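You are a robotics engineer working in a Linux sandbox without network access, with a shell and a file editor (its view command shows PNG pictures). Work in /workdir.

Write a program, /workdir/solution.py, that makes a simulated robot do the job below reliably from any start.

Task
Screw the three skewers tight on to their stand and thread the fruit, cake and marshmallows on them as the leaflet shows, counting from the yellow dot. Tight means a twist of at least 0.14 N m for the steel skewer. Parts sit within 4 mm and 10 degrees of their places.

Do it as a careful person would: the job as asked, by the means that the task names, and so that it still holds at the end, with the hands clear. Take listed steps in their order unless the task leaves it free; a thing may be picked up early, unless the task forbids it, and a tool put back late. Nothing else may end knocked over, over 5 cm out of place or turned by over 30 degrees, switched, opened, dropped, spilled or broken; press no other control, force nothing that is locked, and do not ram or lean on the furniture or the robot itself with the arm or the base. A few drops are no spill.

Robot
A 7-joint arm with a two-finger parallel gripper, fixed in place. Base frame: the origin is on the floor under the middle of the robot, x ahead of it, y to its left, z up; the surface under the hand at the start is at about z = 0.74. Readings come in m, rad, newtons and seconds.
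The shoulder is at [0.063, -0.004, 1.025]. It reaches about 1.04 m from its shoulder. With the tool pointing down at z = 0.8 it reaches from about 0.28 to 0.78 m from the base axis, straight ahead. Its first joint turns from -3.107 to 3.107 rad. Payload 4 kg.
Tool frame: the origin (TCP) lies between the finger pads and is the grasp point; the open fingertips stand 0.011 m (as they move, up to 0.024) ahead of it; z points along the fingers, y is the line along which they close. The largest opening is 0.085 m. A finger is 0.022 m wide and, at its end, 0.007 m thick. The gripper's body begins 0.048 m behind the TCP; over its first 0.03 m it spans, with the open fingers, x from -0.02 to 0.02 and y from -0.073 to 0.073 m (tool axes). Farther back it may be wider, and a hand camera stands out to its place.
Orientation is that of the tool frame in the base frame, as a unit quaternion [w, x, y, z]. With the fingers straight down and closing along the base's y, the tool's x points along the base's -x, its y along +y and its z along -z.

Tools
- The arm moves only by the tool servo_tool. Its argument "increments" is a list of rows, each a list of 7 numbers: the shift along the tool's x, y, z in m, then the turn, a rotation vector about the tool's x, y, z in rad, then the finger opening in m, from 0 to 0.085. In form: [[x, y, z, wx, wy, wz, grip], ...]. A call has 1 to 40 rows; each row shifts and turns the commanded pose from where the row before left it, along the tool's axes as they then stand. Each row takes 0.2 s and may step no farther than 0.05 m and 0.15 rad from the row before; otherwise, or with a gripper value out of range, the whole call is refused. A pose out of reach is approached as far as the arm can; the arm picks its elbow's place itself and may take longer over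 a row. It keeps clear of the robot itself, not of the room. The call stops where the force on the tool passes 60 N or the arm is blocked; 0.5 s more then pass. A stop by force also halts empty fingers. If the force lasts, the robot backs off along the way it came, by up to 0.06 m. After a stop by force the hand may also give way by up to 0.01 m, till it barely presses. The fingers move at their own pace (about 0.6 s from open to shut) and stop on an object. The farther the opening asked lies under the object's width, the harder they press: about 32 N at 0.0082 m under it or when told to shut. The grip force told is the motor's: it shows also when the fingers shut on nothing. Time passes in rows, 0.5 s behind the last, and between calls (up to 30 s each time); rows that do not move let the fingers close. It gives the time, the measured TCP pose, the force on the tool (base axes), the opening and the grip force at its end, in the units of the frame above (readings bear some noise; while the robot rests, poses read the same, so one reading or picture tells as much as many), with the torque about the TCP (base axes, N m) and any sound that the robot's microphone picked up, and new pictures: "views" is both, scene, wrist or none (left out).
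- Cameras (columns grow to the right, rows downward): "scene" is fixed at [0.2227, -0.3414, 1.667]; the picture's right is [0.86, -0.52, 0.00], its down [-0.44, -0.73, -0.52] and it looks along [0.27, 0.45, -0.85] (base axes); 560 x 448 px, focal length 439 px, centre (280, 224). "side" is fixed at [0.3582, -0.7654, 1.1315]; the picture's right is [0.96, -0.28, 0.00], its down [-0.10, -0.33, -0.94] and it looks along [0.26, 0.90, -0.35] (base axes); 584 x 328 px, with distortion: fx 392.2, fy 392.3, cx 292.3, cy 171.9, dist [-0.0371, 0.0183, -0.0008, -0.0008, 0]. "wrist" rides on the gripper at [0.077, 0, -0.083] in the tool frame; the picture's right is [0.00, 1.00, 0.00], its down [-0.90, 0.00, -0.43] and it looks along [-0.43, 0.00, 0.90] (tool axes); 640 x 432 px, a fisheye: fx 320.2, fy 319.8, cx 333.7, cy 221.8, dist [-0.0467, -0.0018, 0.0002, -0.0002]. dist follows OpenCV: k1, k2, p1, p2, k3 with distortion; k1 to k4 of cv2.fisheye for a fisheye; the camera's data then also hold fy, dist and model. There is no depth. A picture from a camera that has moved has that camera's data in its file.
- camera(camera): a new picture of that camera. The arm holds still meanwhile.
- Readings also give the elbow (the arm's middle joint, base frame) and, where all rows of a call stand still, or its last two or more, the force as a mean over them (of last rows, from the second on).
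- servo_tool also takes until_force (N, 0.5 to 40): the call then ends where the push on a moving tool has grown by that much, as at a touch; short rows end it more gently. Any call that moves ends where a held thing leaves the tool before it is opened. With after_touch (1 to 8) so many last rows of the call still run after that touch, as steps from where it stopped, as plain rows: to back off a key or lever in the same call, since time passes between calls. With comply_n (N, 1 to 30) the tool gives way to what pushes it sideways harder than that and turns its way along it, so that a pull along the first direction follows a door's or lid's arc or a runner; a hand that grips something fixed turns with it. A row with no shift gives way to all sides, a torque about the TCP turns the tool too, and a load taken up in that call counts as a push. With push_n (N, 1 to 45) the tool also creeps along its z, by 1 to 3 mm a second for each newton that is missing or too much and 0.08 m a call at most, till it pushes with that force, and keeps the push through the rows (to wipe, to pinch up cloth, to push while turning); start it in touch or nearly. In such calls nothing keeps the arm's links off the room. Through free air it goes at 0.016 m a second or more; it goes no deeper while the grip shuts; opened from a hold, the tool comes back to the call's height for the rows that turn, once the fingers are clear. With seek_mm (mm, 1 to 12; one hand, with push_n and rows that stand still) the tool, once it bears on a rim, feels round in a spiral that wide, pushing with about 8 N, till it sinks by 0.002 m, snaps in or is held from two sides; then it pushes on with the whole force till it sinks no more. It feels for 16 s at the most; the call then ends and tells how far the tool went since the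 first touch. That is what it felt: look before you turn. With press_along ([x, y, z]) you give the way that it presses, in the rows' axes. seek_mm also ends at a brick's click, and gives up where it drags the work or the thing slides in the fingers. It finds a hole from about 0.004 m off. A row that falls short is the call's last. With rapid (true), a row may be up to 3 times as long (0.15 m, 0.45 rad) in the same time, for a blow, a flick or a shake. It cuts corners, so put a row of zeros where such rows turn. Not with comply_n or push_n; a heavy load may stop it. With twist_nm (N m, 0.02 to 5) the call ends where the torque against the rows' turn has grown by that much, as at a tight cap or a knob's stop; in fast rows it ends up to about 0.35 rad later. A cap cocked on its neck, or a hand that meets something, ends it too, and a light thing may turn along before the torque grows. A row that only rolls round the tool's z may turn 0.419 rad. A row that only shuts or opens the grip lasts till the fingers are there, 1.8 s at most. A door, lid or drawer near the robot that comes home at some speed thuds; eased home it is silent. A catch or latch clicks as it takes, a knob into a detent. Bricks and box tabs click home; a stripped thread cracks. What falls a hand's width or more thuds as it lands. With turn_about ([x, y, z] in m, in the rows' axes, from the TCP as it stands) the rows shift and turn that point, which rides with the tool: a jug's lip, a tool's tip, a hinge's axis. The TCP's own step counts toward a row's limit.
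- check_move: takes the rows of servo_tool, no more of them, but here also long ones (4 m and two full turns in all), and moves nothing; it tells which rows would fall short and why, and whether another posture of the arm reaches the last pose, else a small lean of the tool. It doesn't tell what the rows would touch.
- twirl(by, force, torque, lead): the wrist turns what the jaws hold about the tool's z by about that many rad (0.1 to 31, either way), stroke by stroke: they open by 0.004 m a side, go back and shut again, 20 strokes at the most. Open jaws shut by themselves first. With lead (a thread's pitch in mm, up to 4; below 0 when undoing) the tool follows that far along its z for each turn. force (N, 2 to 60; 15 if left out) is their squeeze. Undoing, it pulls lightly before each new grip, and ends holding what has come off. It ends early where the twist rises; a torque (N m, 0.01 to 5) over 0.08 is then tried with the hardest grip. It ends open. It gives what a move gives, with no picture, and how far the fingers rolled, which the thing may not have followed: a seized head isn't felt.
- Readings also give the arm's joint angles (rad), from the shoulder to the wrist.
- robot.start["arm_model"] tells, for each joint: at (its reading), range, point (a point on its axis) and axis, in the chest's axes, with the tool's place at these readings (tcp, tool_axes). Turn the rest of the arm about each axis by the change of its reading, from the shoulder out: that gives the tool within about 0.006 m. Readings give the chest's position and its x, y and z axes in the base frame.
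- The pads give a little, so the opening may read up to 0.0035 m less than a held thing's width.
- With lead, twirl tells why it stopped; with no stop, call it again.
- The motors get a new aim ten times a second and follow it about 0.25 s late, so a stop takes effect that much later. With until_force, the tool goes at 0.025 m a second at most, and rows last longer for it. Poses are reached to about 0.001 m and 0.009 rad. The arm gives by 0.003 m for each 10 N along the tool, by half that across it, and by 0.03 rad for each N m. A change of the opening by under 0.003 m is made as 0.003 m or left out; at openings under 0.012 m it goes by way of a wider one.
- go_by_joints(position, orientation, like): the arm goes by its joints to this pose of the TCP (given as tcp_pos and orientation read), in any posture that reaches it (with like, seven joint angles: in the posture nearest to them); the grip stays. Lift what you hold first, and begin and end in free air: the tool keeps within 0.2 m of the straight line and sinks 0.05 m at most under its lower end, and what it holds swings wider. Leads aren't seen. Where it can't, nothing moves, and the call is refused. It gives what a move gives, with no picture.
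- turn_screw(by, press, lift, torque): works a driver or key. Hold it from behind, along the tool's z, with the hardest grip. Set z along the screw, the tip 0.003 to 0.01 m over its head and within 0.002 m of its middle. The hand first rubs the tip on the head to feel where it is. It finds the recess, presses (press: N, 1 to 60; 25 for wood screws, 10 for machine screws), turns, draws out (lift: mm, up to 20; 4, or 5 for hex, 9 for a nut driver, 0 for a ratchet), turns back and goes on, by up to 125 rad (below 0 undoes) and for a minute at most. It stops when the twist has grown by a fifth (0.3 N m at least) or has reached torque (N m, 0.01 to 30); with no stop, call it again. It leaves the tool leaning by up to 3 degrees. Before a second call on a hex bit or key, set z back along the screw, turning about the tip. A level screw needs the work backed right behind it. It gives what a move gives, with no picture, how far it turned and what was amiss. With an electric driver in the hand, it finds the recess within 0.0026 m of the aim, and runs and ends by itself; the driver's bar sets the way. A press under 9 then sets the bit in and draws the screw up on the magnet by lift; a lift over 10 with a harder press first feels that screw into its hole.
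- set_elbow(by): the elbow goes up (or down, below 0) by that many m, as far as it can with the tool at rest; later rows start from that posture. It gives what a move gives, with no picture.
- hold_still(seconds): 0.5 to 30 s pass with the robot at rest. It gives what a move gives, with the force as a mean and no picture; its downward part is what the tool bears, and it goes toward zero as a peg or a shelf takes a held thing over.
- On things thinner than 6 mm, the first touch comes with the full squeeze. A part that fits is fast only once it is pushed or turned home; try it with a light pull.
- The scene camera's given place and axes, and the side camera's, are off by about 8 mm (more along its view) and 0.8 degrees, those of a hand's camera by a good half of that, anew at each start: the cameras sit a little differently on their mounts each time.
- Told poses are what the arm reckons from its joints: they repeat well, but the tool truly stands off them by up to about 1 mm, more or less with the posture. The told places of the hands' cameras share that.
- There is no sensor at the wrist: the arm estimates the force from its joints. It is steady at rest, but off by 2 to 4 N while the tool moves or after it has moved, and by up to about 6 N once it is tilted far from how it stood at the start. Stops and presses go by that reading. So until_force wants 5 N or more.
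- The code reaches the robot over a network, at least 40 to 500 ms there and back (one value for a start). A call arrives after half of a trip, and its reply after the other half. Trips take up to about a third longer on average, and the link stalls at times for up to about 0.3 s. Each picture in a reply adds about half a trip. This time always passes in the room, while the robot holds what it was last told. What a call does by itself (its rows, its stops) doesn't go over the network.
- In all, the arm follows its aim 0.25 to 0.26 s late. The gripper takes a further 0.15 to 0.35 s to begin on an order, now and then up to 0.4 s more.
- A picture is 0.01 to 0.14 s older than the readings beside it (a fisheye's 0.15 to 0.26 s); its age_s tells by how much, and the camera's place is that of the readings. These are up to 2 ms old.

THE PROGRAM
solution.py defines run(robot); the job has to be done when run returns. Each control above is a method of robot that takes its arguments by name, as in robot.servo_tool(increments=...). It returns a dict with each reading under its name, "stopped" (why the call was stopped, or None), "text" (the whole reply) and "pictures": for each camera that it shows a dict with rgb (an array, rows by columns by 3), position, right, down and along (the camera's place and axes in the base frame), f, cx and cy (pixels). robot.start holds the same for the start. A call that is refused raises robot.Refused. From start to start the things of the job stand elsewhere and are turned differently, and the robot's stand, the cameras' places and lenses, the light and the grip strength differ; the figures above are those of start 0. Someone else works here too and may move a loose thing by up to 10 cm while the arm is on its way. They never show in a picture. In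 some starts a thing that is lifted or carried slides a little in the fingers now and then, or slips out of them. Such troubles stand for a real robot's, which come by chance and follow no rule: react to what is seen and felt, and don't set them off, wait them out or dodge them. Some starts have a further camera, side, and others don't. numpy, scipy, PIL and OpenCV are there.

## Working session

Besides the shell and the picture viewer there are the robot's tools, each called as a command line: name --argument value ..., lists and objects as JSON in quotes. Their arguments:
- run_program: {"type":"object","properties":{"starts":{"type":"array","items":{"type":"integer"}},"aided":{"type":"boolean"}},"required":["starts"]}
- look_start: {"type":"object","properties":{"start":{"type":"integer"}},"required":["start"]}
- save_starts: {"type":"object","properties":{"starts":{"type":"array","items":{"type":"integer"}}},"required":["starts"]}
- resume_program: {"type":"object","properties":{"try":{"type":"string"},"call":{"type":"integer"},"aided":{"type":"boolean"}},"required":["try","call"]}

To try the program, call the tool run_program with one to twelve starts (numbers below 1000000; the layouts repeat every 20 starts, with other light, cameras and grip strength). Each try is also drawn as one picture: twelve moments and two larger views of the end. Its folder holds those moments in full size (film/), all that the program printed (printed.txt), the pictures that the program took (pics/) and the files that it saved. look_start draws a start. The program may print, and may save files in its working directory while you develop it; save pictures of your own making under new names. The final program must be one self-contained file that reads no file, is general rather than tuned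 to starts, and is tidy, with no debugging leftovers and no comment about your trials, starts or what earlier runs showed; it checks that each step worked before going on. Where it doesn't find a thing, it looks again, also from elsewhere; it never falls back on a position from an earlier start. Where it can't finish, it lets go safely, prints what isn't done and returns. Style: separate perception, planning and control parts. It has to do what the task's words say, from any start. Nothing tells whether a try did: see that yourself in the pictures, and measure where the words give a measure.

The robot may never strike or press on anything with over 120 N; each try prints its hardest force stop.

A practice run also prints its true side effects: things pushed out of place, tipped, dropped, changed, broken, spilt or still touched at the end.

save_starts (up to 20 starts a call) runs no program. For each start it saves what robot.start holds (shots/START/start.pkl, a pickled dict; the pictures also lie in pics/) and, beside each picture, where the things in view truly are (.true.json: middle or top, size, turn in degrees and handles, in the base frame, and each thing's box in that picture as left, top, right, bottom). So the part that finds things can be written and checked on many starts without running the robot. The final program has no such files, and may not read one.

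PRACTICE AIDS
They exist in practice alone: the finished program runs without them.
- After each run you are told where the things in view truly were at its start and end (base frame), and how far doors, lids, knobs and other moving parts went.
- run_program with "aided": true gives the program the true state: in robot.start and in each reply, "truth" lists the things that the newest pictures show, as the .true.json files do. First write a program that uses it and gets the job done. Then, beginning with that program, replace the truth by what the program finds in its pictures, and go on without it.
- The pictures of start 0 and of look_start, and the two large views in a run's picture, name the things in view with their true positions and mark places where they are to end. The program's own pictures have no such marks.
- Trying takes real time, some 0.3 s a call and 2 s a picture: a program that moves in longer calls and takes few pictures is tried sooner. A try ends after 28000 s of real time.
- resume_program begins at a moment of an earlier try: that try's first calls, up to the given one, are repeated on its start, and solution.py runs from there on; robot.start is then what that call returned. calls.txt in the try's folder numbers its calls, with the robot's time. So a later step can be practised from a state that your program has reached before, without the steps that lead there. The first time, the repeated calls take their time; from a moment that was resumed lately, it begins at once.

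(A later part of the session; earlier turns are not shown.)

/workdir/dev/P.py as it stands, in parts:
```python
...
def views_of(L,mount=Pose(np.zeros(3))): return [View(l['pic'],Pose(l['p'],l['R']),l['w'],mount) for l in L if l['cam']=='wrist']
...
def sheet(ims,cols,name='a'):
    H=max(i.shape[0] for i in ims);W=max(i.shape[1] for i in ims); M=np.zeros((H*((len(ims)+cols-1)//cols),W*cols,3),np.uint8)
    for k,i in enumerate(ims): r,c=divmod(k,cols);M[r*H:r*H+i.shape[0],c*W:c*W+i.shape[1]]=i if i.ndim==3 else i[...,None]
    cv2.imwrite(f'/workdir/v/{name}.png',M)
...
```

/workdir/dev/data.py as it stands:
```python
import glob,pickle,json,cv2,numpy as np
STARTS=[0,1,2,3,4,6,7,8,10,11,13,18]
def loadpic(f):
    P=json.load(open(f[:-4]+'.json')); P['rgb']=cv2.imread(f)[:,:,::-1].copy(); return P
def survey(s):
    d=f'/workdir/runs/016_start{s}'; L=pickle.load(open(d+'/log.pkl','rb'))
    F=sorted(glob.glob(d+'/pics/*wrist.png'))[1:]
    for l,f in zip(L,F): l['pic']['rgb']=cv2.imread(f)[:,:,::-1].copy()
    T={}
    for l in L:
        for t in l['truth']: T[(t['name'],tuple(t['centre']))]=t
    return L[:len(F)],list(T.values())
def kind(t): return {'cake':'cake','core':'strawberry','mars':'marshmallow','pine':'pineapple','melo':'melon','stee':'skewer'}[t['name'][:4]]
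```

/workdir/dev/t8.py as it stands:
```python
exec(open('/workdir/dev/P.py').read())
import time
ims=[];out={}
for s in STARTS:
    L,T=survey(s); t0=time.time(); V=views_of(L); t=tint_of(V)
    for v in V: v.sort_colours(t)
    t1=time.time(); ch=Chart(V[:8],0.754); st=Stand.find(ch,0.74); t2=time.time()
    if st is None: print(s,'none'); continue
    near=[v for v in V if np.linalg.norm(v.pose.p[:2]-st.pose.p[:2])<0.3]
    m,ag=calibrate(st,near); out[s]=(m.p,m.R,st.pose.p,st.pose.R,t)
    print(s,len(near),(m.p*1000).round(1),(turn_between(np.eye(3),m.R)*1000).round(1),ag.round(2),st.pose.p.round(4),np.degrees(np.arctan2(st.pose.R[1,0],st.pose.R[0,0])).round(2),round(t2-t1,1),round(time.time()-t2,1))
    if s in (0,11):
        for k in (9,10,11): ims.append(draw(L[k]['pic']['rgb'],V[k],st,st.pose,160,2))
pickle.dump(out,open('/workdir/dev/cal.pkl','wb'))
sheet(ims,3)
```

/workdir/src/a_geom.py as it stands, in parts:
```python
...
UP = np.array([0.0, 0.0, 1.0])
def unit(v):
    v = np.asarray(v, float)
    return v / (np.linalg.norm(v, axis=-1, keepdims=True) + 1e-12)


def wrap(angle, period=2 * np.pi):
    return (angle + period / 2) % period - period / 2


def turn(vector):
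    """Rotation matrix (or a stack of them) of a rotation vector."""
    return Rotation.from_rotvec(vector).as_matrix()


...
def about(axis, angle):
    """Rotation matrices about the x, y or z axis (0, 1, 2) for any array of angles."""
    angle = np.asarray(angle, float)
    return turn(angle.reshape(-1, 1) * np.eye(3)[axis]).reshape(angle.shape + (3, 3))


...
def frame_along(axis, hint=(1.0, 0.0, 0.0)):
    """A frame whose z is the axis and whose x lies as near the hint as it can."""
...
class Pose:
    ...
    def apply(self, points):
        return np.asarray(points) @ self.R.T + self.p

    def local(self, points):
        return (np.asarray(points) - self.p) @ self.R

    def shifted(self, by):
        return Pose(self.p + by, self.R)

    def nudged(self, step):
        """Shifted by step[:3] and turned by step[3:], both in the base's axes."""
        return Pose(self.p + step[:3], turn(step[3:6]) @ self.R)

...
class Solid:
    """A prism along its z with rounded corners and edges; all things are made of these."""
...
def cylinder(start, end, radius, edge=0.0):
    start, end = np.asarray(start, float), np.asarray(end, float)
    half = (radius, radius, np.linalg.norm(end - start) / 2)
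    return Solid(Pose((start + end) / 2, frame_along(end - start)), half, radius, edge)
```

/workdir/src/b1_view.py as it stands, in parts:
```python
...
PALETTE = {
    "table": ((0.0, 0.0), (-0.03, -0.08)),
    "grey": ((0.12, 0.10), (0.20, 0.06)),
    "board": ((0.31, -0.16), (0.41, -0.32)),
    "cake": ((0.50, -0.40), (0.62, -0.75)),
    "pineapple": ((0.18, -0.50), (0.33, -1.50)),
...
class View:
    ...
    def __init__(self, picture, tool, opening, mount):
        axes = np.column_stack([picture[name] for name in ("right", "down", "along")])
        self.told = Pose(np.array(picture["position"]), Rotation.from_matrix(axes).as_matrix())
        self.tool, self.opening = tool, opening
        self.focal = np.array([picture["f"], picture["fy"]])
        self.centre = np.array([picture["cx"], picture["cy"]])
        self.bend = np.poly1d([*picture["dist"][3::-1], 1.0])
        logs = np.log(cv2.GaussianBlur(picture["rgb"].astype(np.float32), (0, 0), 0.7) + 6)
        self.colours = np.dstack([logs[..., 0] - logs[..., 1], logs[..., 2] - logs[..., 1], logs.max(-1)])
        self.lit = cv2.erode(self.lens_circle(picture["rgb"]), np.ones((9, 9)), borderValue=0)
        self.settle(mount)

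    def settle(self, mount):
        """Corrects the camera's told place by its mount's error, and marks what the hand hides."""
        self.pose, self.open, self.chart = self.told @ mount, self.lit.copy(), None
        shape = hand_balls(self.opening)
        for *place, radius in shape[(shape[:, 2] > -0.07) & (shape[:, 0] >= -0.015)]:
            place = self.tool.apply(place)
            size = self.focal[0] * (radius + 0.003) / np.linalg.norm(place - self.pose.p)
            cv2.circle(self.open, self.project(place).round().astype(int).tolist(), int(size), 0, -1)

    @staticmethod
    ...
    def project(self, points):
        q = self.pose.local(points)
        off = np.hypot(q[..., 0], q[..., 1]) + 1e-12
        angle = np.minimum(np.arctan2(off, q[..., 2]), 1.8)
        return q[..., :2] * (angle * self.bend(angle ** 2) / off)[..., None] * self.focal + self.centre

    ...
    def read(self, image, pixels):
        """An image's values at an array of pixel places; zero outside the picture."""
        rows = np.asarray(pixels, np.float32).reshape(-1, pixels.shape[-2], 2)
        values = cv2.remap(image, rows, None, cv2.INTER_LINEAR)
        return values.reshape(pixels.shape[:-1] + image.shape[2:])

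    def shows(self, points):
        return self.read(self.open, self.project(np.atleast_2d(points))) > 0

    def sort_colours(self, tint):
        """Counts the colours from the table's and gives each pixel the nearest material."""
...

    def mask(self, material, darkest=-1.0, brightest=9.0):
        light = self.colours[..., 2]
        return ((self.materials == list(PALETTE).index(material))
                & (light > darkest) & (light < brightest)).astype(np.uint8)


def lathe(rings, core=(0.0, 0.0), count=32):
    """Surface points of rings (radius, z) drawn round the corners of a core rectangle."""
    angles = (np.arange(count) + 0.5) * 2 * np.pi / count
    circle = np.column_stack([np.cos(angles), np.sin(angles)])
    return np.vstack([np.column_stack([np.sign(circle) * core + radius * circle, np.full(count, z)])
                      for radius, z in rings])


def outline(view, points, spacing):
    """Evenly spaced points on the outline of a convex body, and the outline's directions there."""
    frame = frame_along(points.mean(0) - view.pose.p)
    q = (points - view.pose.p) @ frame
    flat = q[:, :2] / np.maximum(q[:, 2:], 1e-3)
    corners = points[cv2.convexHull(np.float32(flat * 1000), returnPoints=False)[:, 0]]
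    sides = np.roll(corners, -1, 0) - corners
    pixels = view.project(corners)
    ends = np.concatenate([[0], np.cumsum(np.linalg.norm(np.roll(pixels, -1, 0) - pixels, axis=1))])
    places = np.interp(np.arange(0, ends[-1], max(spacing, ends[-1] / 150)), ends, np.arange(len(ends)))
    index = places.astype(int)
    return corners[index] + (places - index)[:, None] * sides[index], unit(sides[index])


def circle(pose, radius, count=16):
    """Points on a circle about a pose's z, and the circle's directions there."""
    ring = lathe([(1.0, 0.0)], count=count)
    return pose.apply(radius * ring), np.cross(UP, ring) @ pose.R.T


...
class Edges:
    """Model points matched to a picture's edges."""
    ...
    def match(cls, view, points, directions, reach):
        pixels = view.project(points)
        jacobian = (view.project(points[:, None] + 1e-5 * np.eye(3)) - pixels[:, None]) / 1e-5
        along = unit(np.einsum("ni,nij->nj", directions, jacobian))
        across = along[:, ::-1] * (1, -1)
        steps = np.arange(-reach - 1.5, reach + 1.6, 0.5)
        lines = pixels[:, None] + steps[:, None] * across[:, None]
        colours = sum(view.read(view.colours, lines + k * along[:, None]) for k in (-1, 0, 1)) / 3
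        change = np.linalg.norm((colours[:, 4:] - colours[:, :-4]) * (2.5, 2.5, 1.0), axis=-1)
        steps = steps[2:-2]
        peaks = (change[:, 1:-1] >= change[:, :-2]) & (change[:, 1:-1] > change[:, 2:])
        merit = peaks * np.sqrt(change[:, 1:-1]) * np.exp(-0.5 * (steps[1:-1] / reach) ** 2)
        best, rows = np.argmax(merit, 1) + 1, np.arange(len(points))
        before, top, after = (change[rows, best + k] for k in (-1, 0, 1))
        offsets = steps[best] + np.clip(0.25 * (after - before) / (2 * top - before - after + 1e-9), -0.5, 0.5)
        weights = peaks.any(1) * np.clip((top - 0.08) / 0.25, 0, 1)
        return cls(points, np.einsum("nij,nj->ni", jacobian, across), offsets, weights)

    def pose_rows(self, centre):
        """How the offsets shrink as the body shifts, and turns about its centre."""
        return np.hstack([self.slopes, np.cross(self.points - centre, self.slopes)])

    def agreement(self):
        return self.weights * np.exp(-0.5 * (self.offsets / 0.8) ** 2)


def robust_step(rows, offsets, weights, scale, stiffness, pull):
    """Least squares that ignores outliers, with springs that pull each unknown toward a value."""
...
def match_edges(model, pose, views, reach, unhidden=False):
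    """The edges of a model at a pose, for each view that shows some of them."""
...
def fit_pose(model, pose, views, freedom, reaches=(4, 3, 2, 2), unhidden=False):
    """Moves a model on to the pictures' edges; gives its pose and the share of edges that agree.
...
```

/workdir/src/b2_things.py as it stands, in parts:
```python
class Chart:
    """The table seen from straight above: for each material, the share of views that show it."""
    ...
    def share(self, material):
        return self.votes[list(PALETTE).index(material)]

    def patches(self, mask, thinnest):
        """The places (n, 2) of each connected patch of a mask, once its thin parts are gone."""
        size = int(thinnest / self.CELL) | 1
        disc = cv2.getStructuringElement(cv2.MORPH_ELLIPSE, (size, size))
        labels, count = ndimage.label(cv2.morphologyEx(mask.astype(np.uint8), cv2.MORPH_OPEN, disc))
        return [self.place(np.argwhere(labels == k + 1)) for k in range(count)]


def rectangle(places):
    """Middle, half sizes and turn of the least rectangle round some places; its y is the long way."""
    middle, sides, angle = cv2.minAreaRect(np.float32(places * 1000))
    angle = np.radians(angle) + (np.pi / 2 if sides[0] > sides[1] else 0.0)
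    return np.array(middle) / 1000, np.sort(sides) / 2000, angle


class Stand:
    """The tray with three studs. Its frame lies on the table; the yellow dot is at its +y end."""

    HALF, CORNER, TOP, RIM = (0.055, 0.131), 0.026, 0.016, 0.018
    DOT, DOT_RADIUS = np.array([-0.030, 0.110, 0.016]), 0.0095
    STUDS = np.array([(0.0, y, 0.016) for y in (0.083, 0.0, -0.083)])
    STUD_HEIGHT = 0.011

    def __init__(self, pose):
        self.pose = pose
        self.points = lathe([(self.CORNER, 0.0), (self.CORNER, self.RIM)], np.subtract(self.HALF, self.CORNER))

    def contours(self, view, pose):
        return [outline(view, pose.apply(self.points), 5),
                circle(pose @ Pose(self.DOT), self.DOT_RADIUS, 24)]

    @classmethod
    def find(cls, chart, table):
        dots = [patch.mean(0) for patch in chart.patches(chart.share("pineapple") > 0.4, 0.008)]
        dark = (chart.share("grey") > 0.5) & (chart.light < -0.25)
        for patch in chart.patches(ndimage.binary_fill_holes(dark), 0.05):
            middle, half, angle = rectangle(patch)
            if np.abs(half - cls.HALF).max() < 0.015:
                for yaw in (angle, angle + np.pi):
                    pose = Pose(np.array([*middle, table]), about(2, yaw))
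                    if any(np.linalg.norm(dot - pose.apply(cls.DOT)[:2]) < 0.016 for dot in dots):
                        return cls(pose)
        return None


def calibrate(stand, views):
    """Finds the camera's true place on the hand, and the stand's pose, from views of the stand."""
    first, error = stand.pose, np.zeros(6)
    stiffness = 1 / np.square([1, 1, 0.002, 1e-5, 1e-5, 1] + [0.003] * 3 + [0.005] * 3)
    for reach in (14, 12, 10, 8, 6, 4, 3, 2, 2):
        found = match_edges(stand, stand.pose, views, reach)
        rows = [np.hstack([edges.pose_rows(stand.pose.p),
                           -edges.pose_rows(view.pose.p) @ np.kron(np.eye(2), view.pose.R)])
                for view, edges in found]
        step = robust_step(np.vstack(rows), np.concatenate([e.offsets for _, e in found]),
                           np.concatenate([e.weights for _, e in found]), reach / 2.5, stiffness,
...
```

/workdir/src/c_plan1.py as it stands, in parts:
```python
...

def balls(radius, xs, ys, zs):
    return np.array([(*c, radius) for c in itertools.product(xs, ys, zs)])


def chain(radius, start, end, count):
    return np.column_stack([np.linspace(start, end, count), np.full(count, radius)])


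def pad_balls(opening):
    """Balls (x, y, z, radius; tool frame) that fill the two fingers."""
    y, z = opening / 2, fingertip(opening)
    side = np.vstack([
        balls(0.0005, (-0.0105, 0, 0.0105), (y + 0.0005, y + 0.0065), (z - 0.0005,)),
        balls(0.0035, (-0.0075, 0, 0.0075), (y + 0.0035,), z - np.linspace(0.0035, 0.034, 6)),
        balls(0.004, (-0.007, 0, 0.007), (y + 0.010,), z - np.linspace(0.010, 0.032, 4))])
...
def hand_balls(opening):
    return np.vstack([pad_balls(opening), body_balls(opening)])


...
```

View /workdir/v/a.png

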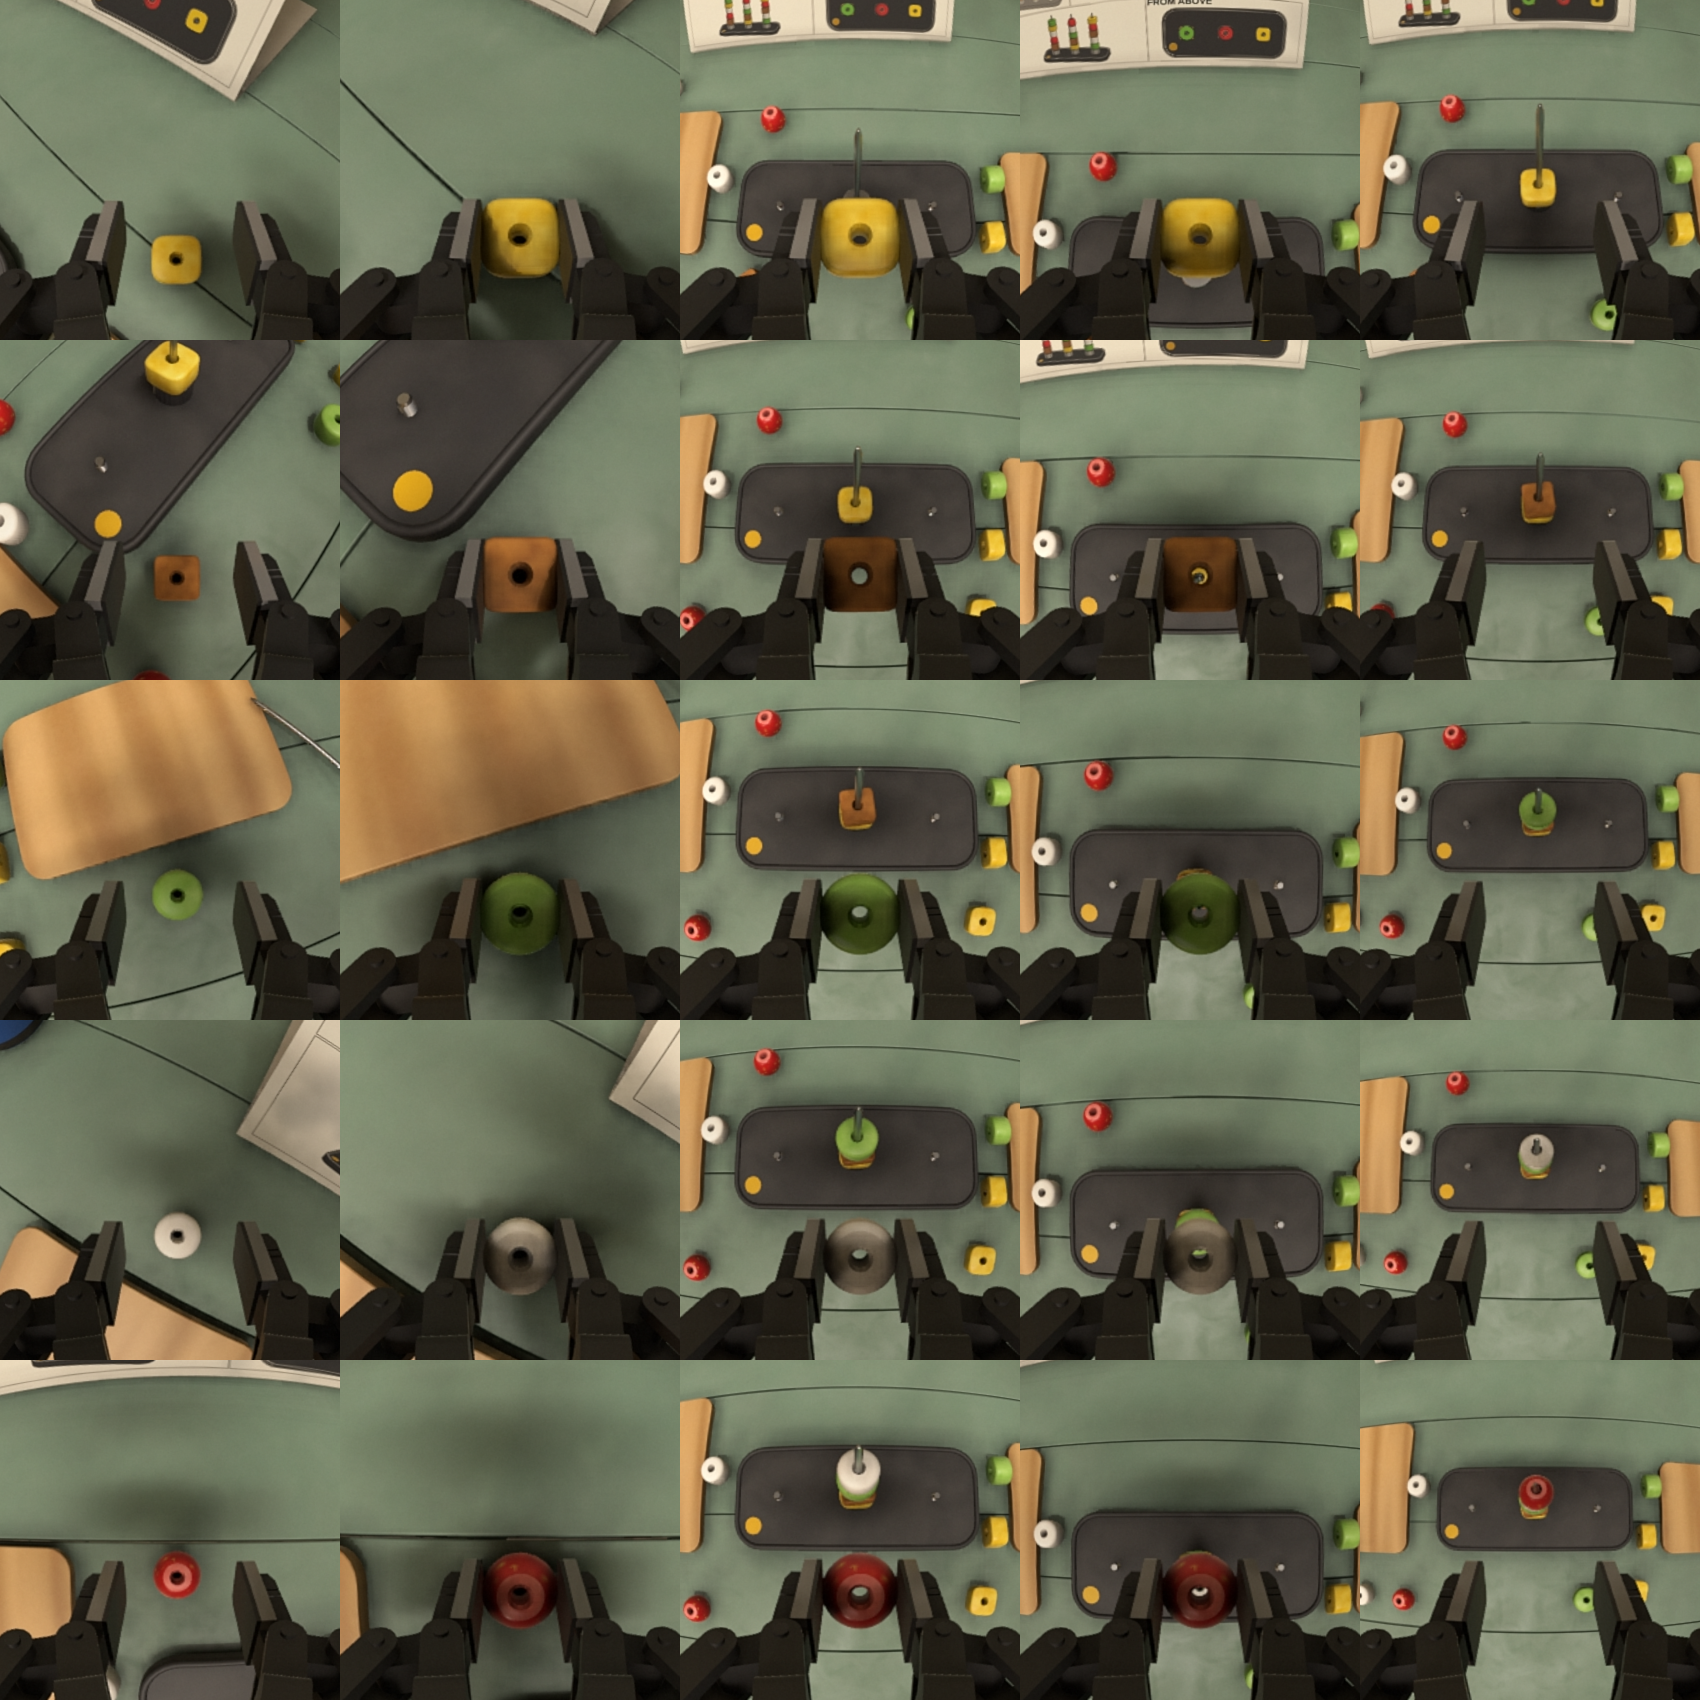

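```bash
cd /workdir; python3 - <<'EOF'
import re
s=open('src/b1_view.py').read()
s=s.replace('''        self.pose, self.open, self.chart = self.told @ mount, self.lit.copy(), None
        shape = hand_balls(self.opening)
        for *place, radius in shape[(shape[:, 2] > -0.07) & (shape[:, 0] >= -0.015)]:
            place = self.tool.apply(place)
            size = self.focal[0] * (radius + 0.003) / np.linalg.norm(place - self.pose.p)
            cv2.circle(self.open, self.project(place).round().astype(int).tolist(), int(size), 0, -1)
''','''        self.pose, self.open = self.told @ mount, self.lit.copy()
        shape = hand_balls(self.opening)
        self.hide(moved(self.tool, shape[(shape[:, 2] > -0.07) & (shape[:, 0] >= -0.015)]))

    def hide(self, shape, margin=0.003):
        """Marks the pixels that balls (x, y, z, radius) cover."""
        sizes = self.focal[0] * (shape[:, 3] + margin) / np.linalg.norm(shape[:, :3] - self.pose.p, axis=1)
        for pixel, size in zip(self.project(shape[:, :3]).round().astype(int).tolist(), sizes):
            cv2.circle(self.open, pixel, int(size), 0, -1)
''')
s=s.replace('''    def mask(self, material, darkest=-1.0, brightest=9.0):
        light = self.colours[..., 2]
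        return ((self.materials == list(PALETTE).index(material))
                & (light > darkest) & (light < brightest)).astype(np.uint8)
''','''    def mask(self, *materials):
        return np.isin(self.materials, [list(PALETTE).index(name) for name in materials]).astype(np.uint8)

    def sharpness(self, point):
        """Pixels to the metre at a point; zero where the view does not show it well."""
        ray = point - self.pose.p
        distance = np.linalg.norm(ray)
        return self.focal[0] / distance * (self.shows(point)[0] and ray[2] < -0.55 * distance)


def table_tint(views, level):
    """The commonest colour on the table's level."""
    grid = np.mgrid[0.36:0.8:0.01, -0.6:0.6:0.01, level:level + 1].reshape(3, -1).T
    chroma = np.vstack([view.read(view.colours, view.project(grid))[view.shows(grid), :2] for view in views])
    tint = np.median(chroma, 0)
    for radius in (0.1, 0.06, 0.04):
        tint = np.median(chroma[np.linalg.norm(chroma - tint, axis=1) < radius], 0)
    return tint


def best_views(views, point, count):
    ranked = sorted(views, key=lambda view: -view.sharpness(point))[:count]
    return [view for view in ranked if view.sharpness(point) > 0]
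''')
open('src/b1_view.py','w').write(s)
s=open('src/a_geom.py').read()
s+='''def balls(radius, xs, ys, zs):
    """Rows (x, y, z, radius) of balls on a grid; whatever the arm moves is made of these."""
    return np.array([(*c, radius) for c in itertools.product(xs, ys, zs)])


def chain(radius, start, end, count):
    return np.column_stack([np.linspace(start, end, count), np.full(count, radius)])


def moved(pose, shape):
    return np.column_stack([pose.apply(shape[:, :3]), shape[:, 3]])


'''
open('src/a_geom.py','w').write(s)
s=open('src/c_plan1.py').read()
s=s.replace('''def balls(radius, xs, ys, zs):
    return np.array([(*c, radius) for c in itertools.product(xs, ys, zs)])


def chain(radius, start, end, count):
    return np.column_stack([np.linspace(start, end, count), np.full(count, radius)])


''','')
open('src/c_plan1.py','w').write(s)
s=open('src/b2_things.py').read()
s=s[:s.index('class Stand:')]
s+='''class Stand:
    """The tray with three studs. Its frame lies on the table; the yellow dot is at its +y end."""

    HALF, CORNER, TOP = (0.055, 0.130), 0.030, 0.016
    DOT, DOT_RADIUS = np.array([-0.030, 0.108, 0.0163]), 0.010
    STUDS = np.array([(0.0, y, 0.016) for y in (0.080, 0.0, -0.080)])
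    STUD_HEIGHT, STUD_RADIUS = 0.011, 0.0033

    def __init__(self, pose):
        self.pose = pose
        self.bare = [True] * len(self.STUDS)
        corners = lathe([(self.CORNER, self.TOP)], np.subtract(self.HALF, self.CORNER))
        self.rim = evenly(corners, np.linalg.norm(np.roll(corners, -1, 0) - corners, axis=1), 0.008)

    def contours(self, view, pose):
        points, directions = pose.apply(self.rim[0]), self.rim[1] @ pose.R.T
        far = (np.cross(directions, UP) * (view.pose.p - points)).sum(1) < 0.02
        studs = [circle(pose @ Pose(stud + self.STUD_HEIGHT * UP), self.STUD_RADIUS, 12)
                 for stud in self.STUDS[self.bare]]
        return [(points[far], directions[far]), circle(pose @ Pose(self.DOT), self.DOT_RADIUS, 48), *studs]

    def seat(self, number, height=0.0):
        """The pose at some height over a stud's foot, with the stand's axes."""
        return self.pose @ Pose(self.STUDS[number] + height * UP)

    def solids(self):
        tray = Solid(self.pose @ Pose(self.TOP / 2 * UP), (*self.HALF, self.TOP / 2), self.CORNER)
        return [tray] + [cylinder(self.seat(k).p, self.seat(k, self.STUD_HEIGHT).p, 0.004)
                         for k in np.flatnonzero(self.bare)]

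    def dot_pixel(self, view, reach=2.0):
        """The middle of the yellow blob that lies within so many of its radii of the dot's place."""
        dot = self.pose @ Pose(self.DOT)
        size = self.DOT_RADIUS * view.sharpness(dot.p)
        if not size or not view.shows(circle(dot, 1.5 * self.DOT_RADIUS, 8)[0]).all():
            return None
        yellow = view.mask("pineapple", "cake", "board") & (view.colours[..., 2] > -0.45)
        _, _, stats, middles = cv2.connectedComponentsWithStats(yellow)
        misses = np.linalg.norm(middles - view.project(dot.p), axis=1)
        misses[np.abs(stats[:, cv2.CC_STAT_AREA] / (np.pi * size ** 2) - 1) > 0.6] = np.inf
        return middles[np.argmin(misses)] if misses.min() < reach * size else None

    @classmethod
    def find(cls, chart, level):
        dots = [patch.mean(0) for patch in chart.patches(chart.share("pineapple") > 0.4, 0.008)]
        dark = (chart.share("grey") > 0.5) & (chart.light < -0.25)
        for patch in chart.patches(ndimage.binary_fill_holes(dark), 0.05):
            middle, half, angle = rectangle(patch)
            if np.abs(half - cls.HALF).max() < 0.015:
                for yaw in (angle, angle + np.pi):
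                    pose = Pose(np.array([*middle, level]), about(2, yaw))
                    if any(np.linalg.norm(dot - pose.apply(cls.DOT)[:2]) < 0.016 for dot in dots):
                        return cls(pose)
        return None


MOUNT_DOUBT = np.repeat([0.004, 0.006], 3)


def mount_pose(error):
    return Pose(error[:3], turn(error[3:6]))


def calibrate_on_dot(stand, views):
    """Moves the stand to where the views' rays to its dot meet; gives the mount's error, roughly."""
    sightings = [(view, pixel) for view in views if (pixel := stand.dot_pixel(view)) is not None]
    if len(sightings) < 3:
        return np.zeros(6)

    def misses(unknowns):
        for view, _ in sightings:
            view.pose = view.told @ mount_pose(unknowns)
        return np.concatenate([(view.project(unknowns[6:]) - pixel) / 0.3 for view, pixel in sightings]
                              + [unknowns[:6] / MOUNT_DOUBT])

    dot = stand.pose.apply(stand.DOT)
    found = least_squares(misses, np.concatenate([np.zeros(6), dot]), x_scale=0.001, loss="soft_l1").x
    stand.pose = stand.pose.shifted(found[6:] - dot)
    return found[:6]


def calibrate(stand, views):
    """Finds the camera's true place on the hand and the stand's pose; tells how well they fit."""
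    error = calibrate_on_dot(stand, views)
    stiffness = 0.1 / np.square([1, 1, 1, 1e-5, 1e-5, 1, *MOUNT_DOUBT])
    for reach in (4, 3, 2, 2, 1.5, 1.5):
        for view in views:
            view.settle(mount_pose(error))
        found = match_edges(stand, stand.pose, views, reach)
        rows = [np.hstack([edges.pose_rows(stand.pose.p),
                           -edges.pose_rows(view.pose.p) @ np.kron(np.eye(2), view.pose.R)])
                for view, edges in found]
        step = robust_step(np.vstack(rows), np.concatenate([e.offsets for _, e in found]),
                           np.concatenate([e.weights for _, e in found]), reach / 3, stiffness,
                           np.concatenate([np.zeros(6), -error]))
        stand.pose, error = stand.pose.nudged(step[:6]), error + step[6:]
    return mount_pose(error), np.concatenate([e.agreement() for _, e in found]).mean()


'''
open('src/b2_things.py','w').write(s)
s=open('src/b1_view.py').read()
a=s.index('def outline(');b=s.index('def circle(')
s=s[:a]+'''def evenly(corners, lengths, spacing):
    """Evenly spaced points round a polygon whose sides have these lengths, and its directions there."""
    sides, ends = np.roll(corners, -1, 0) - corners, np.concatenate([[0], np.cumsum(lengths)])
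    places = np.interp(np.arange(0, ends[-1], spacing), ends, np.arange(len(ends)))
    index = places.astype(int)
    return corners[index] + (places - index)[:, None] * sides[index], unit(sides[index])


def outline(view, points, count=40):
    """Points on the outline of a convex body, and the outline's directions there."""
    q = (points - view.pose.p) @ frame_along(points.mean(0) - view.pose.p)
    flat = q[:, :2] / np.maximum(q[:, 2:], 1e-3)
    hull = cv2.convexHull(np.float32(flat * 1000), returnPoints=False)[:, 0]
    lengths = np.linalg.norm(np.roll(flat[hull], -1, 0) - flat[hull], axis=1)
    return evenly(points[hull], lengths, lengths.sum() / (count - 0.01))


'''+s[b:]
open('src/b1_view.py','w').write(s)
EOF
sed -i '/^def tint_of/,$d' dev/P.py
cat >> dev/P.py <<'EOF'
def tint_of(V): return table_tint(V,0.74)
def calibrated(s):
    m,p,R,t=pickle.load(open('/workdir/dev/cal2.pkl','rb'))[s]; L,T=survey(s); V=views_of(L,mount_pose(m))
    for v in V: v.sort_colours(t)
    return L,T,V,Stand(Pose(p,R))
EOF
python3 dev/t8.py
```

```text
0 6 [-2.  -0.  -1.3] [-3.1 -1.3 -2.5] 0.8 [0.5852 0.1495 0.7398] 0.15 0.2 0.1
1 8 [2.  2.7 2.4] [-4.9 -0.9  1.5] 0.76 [ 0.5843 -0.1017  0.7383] -0.12 0.3 0.1
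2 8 [ 1.1 -3.4  2.5] [-12.3  -2.8   5.9] 0.81 [0.5849 0.2014 0.7392] 0.11 0.2 0.1
3 8 [-0.  -1.4  1.1] [-7.5  2.1 12.5] 0.79 [0.5857 0.0494 0.741 ] 0.04 0.2 0.1
4 7 [-3.9 -3.3  1. ] [-2.3  2.8  0. ] 0.73 [0.6353 0.1509 0.7402] 0.26 0.2 0.1
6 6 [-3.6  4.4 -0.2] [-4.4  2.7 -6.9] 0.84 [0.5844 0.1497 0.7403] 0.33 0.2 0.1
7 8 [ 0.3 -4.2  4.1] [-1.6 14.2 -0.5] 0.8 [0.5863 0.0491 0.7361] -0.04 0.2 0.1
8 8 [3.  5.3 0.9] [-1.9 -3.6 13.7] 0.8 [ 5.852e-01 -4.000e-04  7.399e-01] 0.02 0.2 0.1
10 8 [ 2.1  2.5 -4.2] [-7.   2.6 -0.4] 0.83 [ 0.5851 -0.1999  0.7401] 0.1 0.2 0.1
11 8 [-2.2 -1.2 -3.6] [-2.9  4.8 -3. ] 0.85 [ 0.5855 -0.0009  0.7402] 0.08 0.2 0.1
13 8 [ 7.   3.5 -3.9] [ 4.9 -3.8 -0. ] 0.82 [ 0.5836 -0.1005  0.7401] -0.02 0.2 0.1
18 8 [ 1.3 -0.1  1.7] [ -5.  -11.6   4.6] 0.84 [0.5837 0.1984 0.7398] -0.07 0.2 0.1
```

```bash
cd /workdir; python3 - <<'EOF'
s=open('src/b2_things.py').read()
s=s.replace('''    error = calibrate_on_dot(stand, views)
    stiffness = 0.1 / np.square([1, 1, 1, 1e-5, 1e-5, 1, *MOUNT_DOUBT])
''','''    level, error = stand.pose.p[2], calibrate_on_dot(stand, views)
    if abs(stand.pose.p[2] - level) < 0.007:
        stand.pose.p[2] = level
    stiffness = 0.1 / np.square([1, 1, 1e-5, 1e-5, 1e-5, 1, *MOUNT_DOUBT])
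''')
open('src/b2_things.py','w').write(s)
EOF
cat > src/b3_food.py <<'EOF'
def rounded(radius, height, edge):
    """Rings of a cylinder with rounded edges."""
    return [(radius - edge * (1 - np.cos(a)), side * (height / 2 - edge * (1 - np.sin(a))))
            for side in (1, -1) for a in np.linspace(0, np.pi / 2, 4)]


class Food:
    """A kind of piece: a body with a hole along its z. The hold is the opening that carries it."""

    HOLE = 0.0045

    def __init__(self, name, material, rings, core, hold):
        self.name, self.material, self.hold = name, material, hold
        self.points = lathe(rings, (core, core))
        self.corner, top = np.max(rings, 0)
        self.width, self.height = 2 * (self.corner + core), 2 * top
        self.square = core > 0
        self.has_top = not np.isclose(np.mean(rings, 0)[1], 0)

    def hole_rims(self, view, pose):
        """The hole's near rim, and what shows of its far rim through the hole."""
        eye = pose.local(view.pose.p)
        top = np.sign(eye[2]) * self.height / 2
        if abs(eye[2] - top) < 0.35 * np.linalg.norm(eye):
            return []
        near, (far, directions) = (circle(pose @ Pose(z * UP), self.HOLE, 12) for z in (top, -top))
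        through = pose.local(far) + (eye - pose.local(far)) * 2 * top / (eye[2] + top)
        shown = np.linalg.norm(through[:, :2], axis=1) < self.HOLE - 2.5 / view.focal[0] * np.linalg.norm(eye)
        return [near, (far[shown], directions[shown])]

    def contours(self, view, pose):
        return [outline(view, pose.apply(self.points)), *self.hole_rims(view, pose)]

    def colour_share(self, view, pose):
        """How much of the body's place in a view has this kind's colour; None if it is hidden."""
        points = pose.p + 0.7 * (outline(view, pose.apply(self.points), 20)[0] - pose.p)
        shown = view.shows(points)
        if shown.mean() < 0.7:
            return None
        return view.read(view.mask(self.material), view.project(points))[shown].mean()

    def hole_darkness(self, view, pose):
        """How much darker the hole's place is than the face round it; None if it faces away."""
        rims = self.hole_rims(view, pose)
        if not rims:
            return None
        rim = rims[0][0]
        inner, outer = (view.read(view.colours[..., 2], view.project(rim.mean(0) + k * (rim - rim.mean(0))))
                        for k in (0.5, 1.6))
        return np.median(outer) - np.median(inner)

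    def resting(self, place, level):
        """Poses in which a piece may rest at a place: on an end, on its side, or propped up."""
        ends = [np.eye(3)] + [about(0, np.pi)] * self.has_top
        yaws = np.radians([0, 30, 60]) if self.square else [0.0]
        upright = [about(2, yaw) @ end for end in ends for yaw in yaws]
        azimuths = np.arange(0, np.pi * len(ends), np.pi / 6)
        lying = [about(2, azimuth) @ about(1, np.pi / 2) for azimuth in azimuths]
        propped = [about(2, azimuth) @ about(1, 0.5) for azimuth in np.arange(8) * np.pi / 4]
        return [[Pose(np.array([*place, level - (self.points @ R[2]).min()]), R) for R in group]
                for group in (upright, lying, propped)]


FOODS = {food.name: food for food in (
    Food("cake", "cake", rounded(0.0030, 0.026, 0.002), 0.0110, 0.0268),
    Food("pineapple", "pineapple", rounded(0.0070, 0.020, 0.003), 0.0085, 0.0300),
    Food("melon", "melon", rounded(0.0160, 0.022, 0.002), 0.0, 0.0300),
    Food("marshmallow", "grey", rounded(0.0145, 0.026, 0.004), 0.0, 0.0275),
    Food("strawberry", "strawberry", [(0.011, -0.014), (0.014, -0.010), (0.0155, -0.004), (0.0145, 0.003),
                                      (0.012, 0.009), (0.0085, 0.014)], 0.0, 0.0295))}
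EOF
cat > dev/t13.py <<'EOF'
# support-function residuals of upright pieces, by normal elevation
exec(open('/workdir/dev/P.py').read())
res={k:[] for k in FOODS}; err={k:[] for k in FOODS}
for s in STARTS:
    L,T,V,st=calibrated(s)
    for t in T:
        k=kind(t)
        if k=='skewer' or t['tilt']>3: continue
        f=FOODS[k]; p0=Pose(np.array(t['centre']),about(2,np.radians(t['yaw'])))
        W=[v for v in V if v.sharpness(p0.p)>900]
        if len(W)<3: continue
        p,ag=fit_pose(f,p0,W,[0.003,0.003,0.0005,1e-3,1e-3,0.1 if f.square else 1e-3],(3,2,2)); err[k].append([*(p.p-p0.p)*1000,ag])
        for v in W:
            pts,d=outline(v,p.apply(f.points)); seen=v.shows(pts); e=Edges.match(v,pts,d,2)
            n=unit(e.slopes); sg=np.sign(((pts-p.p)*n).sum(1)); nl=(n*sg[:,None])@p.R
            o=e.offsets*sg/np.linalg.norm(e.slopes,axis=1)*1000
            res[k]+=[(np.degrees(np.arcsin(a[2])),abs(np.degrees(wrap(np.arctan2(a[1],a[0]),np.pi/2))),b,0) for a,b,w,sn in zip(nl,o,e.weights,seen) if w>0.7 and sn]
            h=f.hole_rims(v,p)
            if h and v.sharpness(p.p)>1200:
                pts,d=h[0]; e=Edges.match(v,pts,d,1.5); sg=np.sign(((pts-pts.mean(0))*e.slopes).sum(1))
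                res[k]+=[(0,0,b,1) for b,w in zip(e.offsets*sg/np.linalg.norm(e.slopes,axis=1)*1000,e.weights) if w>0.7]
for k,r in res.items():
    r=np.array(r); e=np.array(err[k]); print(k,len(e),'err',e.mean(0).round(2),e.std(0).round(2),'hole',np.median(r[r[:,3]==1,2]).round(2)); r=r[r[:,3]==0]
    for a0,a1 in ([(0,8),(8,30),(30,46)] if FOODS[k].square else [(0,46)]):
        print('  az',a0,[(el,float(np.median(q).round(2))) for el in range(-50,60,10) if len(q:=r[(abs(r[:,0]-el)<5)&(r[:,1]>=a0)&(r[:,1]<a1),2])>10])
EOF
python3 dev/t13.py
```

```text
cake 8 err [-0.38 -0.19 -0.26  0.7 ] [0.58 0.99 0.37 0.05] hole -0.53
  az 0 [(-40, -0.08), (-30, -0.62), (-20, -0.37), (-10, -0.18), (0, -0.03), (10, -0.01), (20, -0.16), (30, -0.16), (40, -0.27), (50, 0.07)]
  az 8 [(0, -0.54), (10, -0.66)]
  az 30 [(0, -0.85)]
pineapple 9 err [-0.12 -0.5   0.14  0.6 ] [0.83 0.8  0.15 0.06] hole -0.51
  az 0 [(-50, 0.54), (-40, -0.09), (-30, -0.39), (-20, -0.18), (-10, -0.98), (0, 0.17), (10, 0.53), (20, 0.42), (30, 0.06), (40, 0.06), (50, -0.16)]
  az 8 [(-40, -0.76), (-30, -1.09), (-20, -1.37), (-10, -1.39), (0, -0.25), (10, -0.2), (20, -0.36), (30, -0.57), (40, -0.36)]
  az 30 [(0, -0.61), (10, -0.49), (20, -0.56), (30, -0.58), (40, -0.56)]
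melon 10 err [ 0.11 -0.39 -0.28  0.63] [0.76 0.91 0.27 0.06] hole -0.4
  az 0 [(-40, -0.77), (-30, -1.14), (-20, -1.1), (-10, -1.33), (0, -0.05), (10, -0.1), (20, -0.36), (30, -0.48), (40, -0.38), (50, -0.79)]
marshmallow 12 err [-0.34 -0.15  0.05  0.71] [0.58 1.12 0.27 0.07] hole -0.8
  az 0 [(-40, -0.11), (-30, -0.08), (-20, -0.13), (-10, -0.0), (0, 0.21), (10, 0.16), (20, 0.01), (30, 0.0), (40, 0.06), (50, -0.08)]
strawberry 13 err [-0.12 -0.54 -0.2   0.66] [0.83 0.94 0.41 0.04] hole -0.72
  az 0 [(-40, 0.18), (-30, 0.16), (-20, 0.0), (-10, -0.42), (0, -0.85), (10, -0.76), (20, -0.26), (30, 0.3), (40, 0.16), (50, -0.1)]
```

```bash
cd /workdir; python3 - <<'EOF'
s=open('src/b1_view.py').read()
s=s.replace('''        logs = np.log(cv2.GaussianBlur(picture["rgb"].astype(np.float32), (0, 0), 0.7) + 6)
''','''        rgb = cv2.GaussianBlur(picture["rgb"].astype(np.float32), (0, 0), 0.7) + 6
        self.opponents = rgb @ np.float32([[2, -2, 0], [0, -2, 2], [0.4, 0.4, 0.2]]).T
        logs = np.log(rgb)
''')
s=s.replace('''        colours = sum(view.read(view.colours, lines + k * along[:, None]) for k in (-1, 0, 1)) / 3
        change = np.linalg.norm((colours[:, 4:] - colours[:, :-4]) * (2.5, 2.5, 1.0), axis=-1)
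''','''        colours = sum(view.read(view.opponents, lines + k * along[:, None]) for k in (-1, 0, 1))
        change = np.linalg.norm(colours[:, 4:] - colours[:, :-4], axis=-1)
        change /= colours[..., 2].mean(1, keepdims=True) + 20
''')
open('src/b1_view.py','w').write(s)
EOF
python3 dev/t11.py 2>&1 | sed 's/np.float64//g' | tail -13; python3 dev/t13.py
```

```text
Traceback (most recent call last):
  File "/workdir/dev/t11.py", line 18, in <module>
    L,T=survey(s); x=C[s][0]; V=views_of(L,Pose(x[:3],turn(x[3:6])))
                                                      ~~~~^^^^^^^^
  File "/workdir/src/a_geom.py", line 33, in turn
    return Rotation.from_rotvec(vector).as_matrix()
           ~~~~~~~~~~~~~~~~~~~~^^^^^^^^
  File "scipy/spatial/transform/_rotation.pyx", line 1280, in scipy.spatial.transform._rotation.Rotation.from_rotvec
ValueError: Expected `rot_vec` to have shape (3,) or (N, 3), got (0,)
cake 8 err [-0.43 -0.27 -0.29  0.76] [0.42 1.02 0.31 0.07] hole -0.47
  az 0 [(-40, 0.23), (-30, 0.11), (-20, -0.04), (-10, -0.27), (0, -0.19), (10, -0.12), (20, 0.03), (30, 0.07), (40, -0.06), (50, 0.29)]
  az 8 [(0, -0.58), (10, -0.55)]
  az 30 [(0, -0.55)]
pineapple 9 err [-0.1  -0.33 -0.12  0.69] [0.81 0.76 0.23 0.05] hole -0.51
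  az 0 [(-50, 0.05), (-40, -0.18), (-30, -0.2), (-20, 0.02), (-10, -0.22), (0, -0.34), (10, 0.05), (20, 0.12), (30, 0.02), (40, 0.32), (50, -0.0)]
  az 8 [(-30, -0.59), (-20, -0.97), (-10, -0.91), (0, -0.87), (10, -0.59), (20, -0.56), (30, -0.6), (40, -0.34)]
  az 30 [(-20, -1.0), (0, -0.99), (10, -0.82), (20, -0.71), (30, -0.53), (40, -0.49)]
melon 10 err [ 0.   -0.34 -0.58  0.68] [0.76 0.98 0.29 0.07] hole -0.32
  az 0 [(-40, -0.72), (-30, -1.25), (-20, -0.97), (-10, -0.84), (0, -0.37), (10, -0.34), (20, -0.54), (30, -0.5), (40, -0.38), (50, -0.58)]
marshmallow 12 err [-0.36 -0.2  -0.28  0.69] [0.57 1.13 0.2  0.09] hole -0.49
  az 0 [(-40, 0.2), (-30, -0.45), (-20, -0.58), (-10, -0.24), (0, -0.16), (10, -0.13), (20, -0.16), (30, -0.14), (40, 0.02), (50, -0.18)]
strawberry 13 err [-0.2  -0.65 -0.4   0.8 ] [0.8  0.98 0.28 0.05] hole -0.47
  az 0 [(-40, 0.18), (-30, 0.32), (-20, 0.34), (-10, 0.08), (0, -0.33), (10, -0.22), (20, 0.07), (30, 0.26), (40, 0.2), (50, 0.06)]
```

```bash
cd /workdir; python3 - <<'EOF'
s=open('src/b3_food.py').read()
s=s.replace('HOLE = 0.0045','HOLE = 0.004')
a=s.index('FOODS = ')
s=s[:a]+'''FOODS = {food.name: food for food in (
    Food("cake", "cake", rounded(0.0040, 0.026, 0.002), 0.0100, 0.0268),
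    Food("pineapple", "pineapple", rounded(0.0090, 0.020, 0.003), 0.0065, 0.0300),
    Food("melon", "melon", rounded(0.0157, 0.022, 0.003), 0.0, 0.0300),
    Food("marshmallow", "grey", rounded(0.0144, 0.026, 0.004), 0.0, 0.0275),
    Food("strawberry", "strawberry", [(0.0115, -0.014), (0.0143, -0.010), (0.0153, -0.004), (0.0143, 0.003),
                                      (0.0122, 0.009), (0.0088, 0.014)], 0.0, 0.0295))}


'''
open('src/b3_food.py','w').write(s)
EOF
cat > dev/t14.py <<'EOF'
exec(open('/workdir/dev/P.py').read())
COL=np.array([(70,110,70),(255,255,255),(120,170,220),(20,80,170),(0,240,255),(0,255,60),(0,0,255)],np.float32)
ims=[]
for s in (0,2,10,13):
    L,T,V,st=calibrated(s); ch=Chart(V[:8],0.752)
    im=np.einsum('kij,kc->ijc',ch.votes,COL); g=ch.share('grey')[...,None]; im=im*(1-g)+im*g*np.clip(0.65+0.5*ch.light,0.2,1)[...,None]
    ims.append(np.ascontiguousarray(im[::-1,::-1]).astype(np.uint8))
sheet(ims,2)
EOF
python3 dev/t14.py
```

```text
(no output)
```

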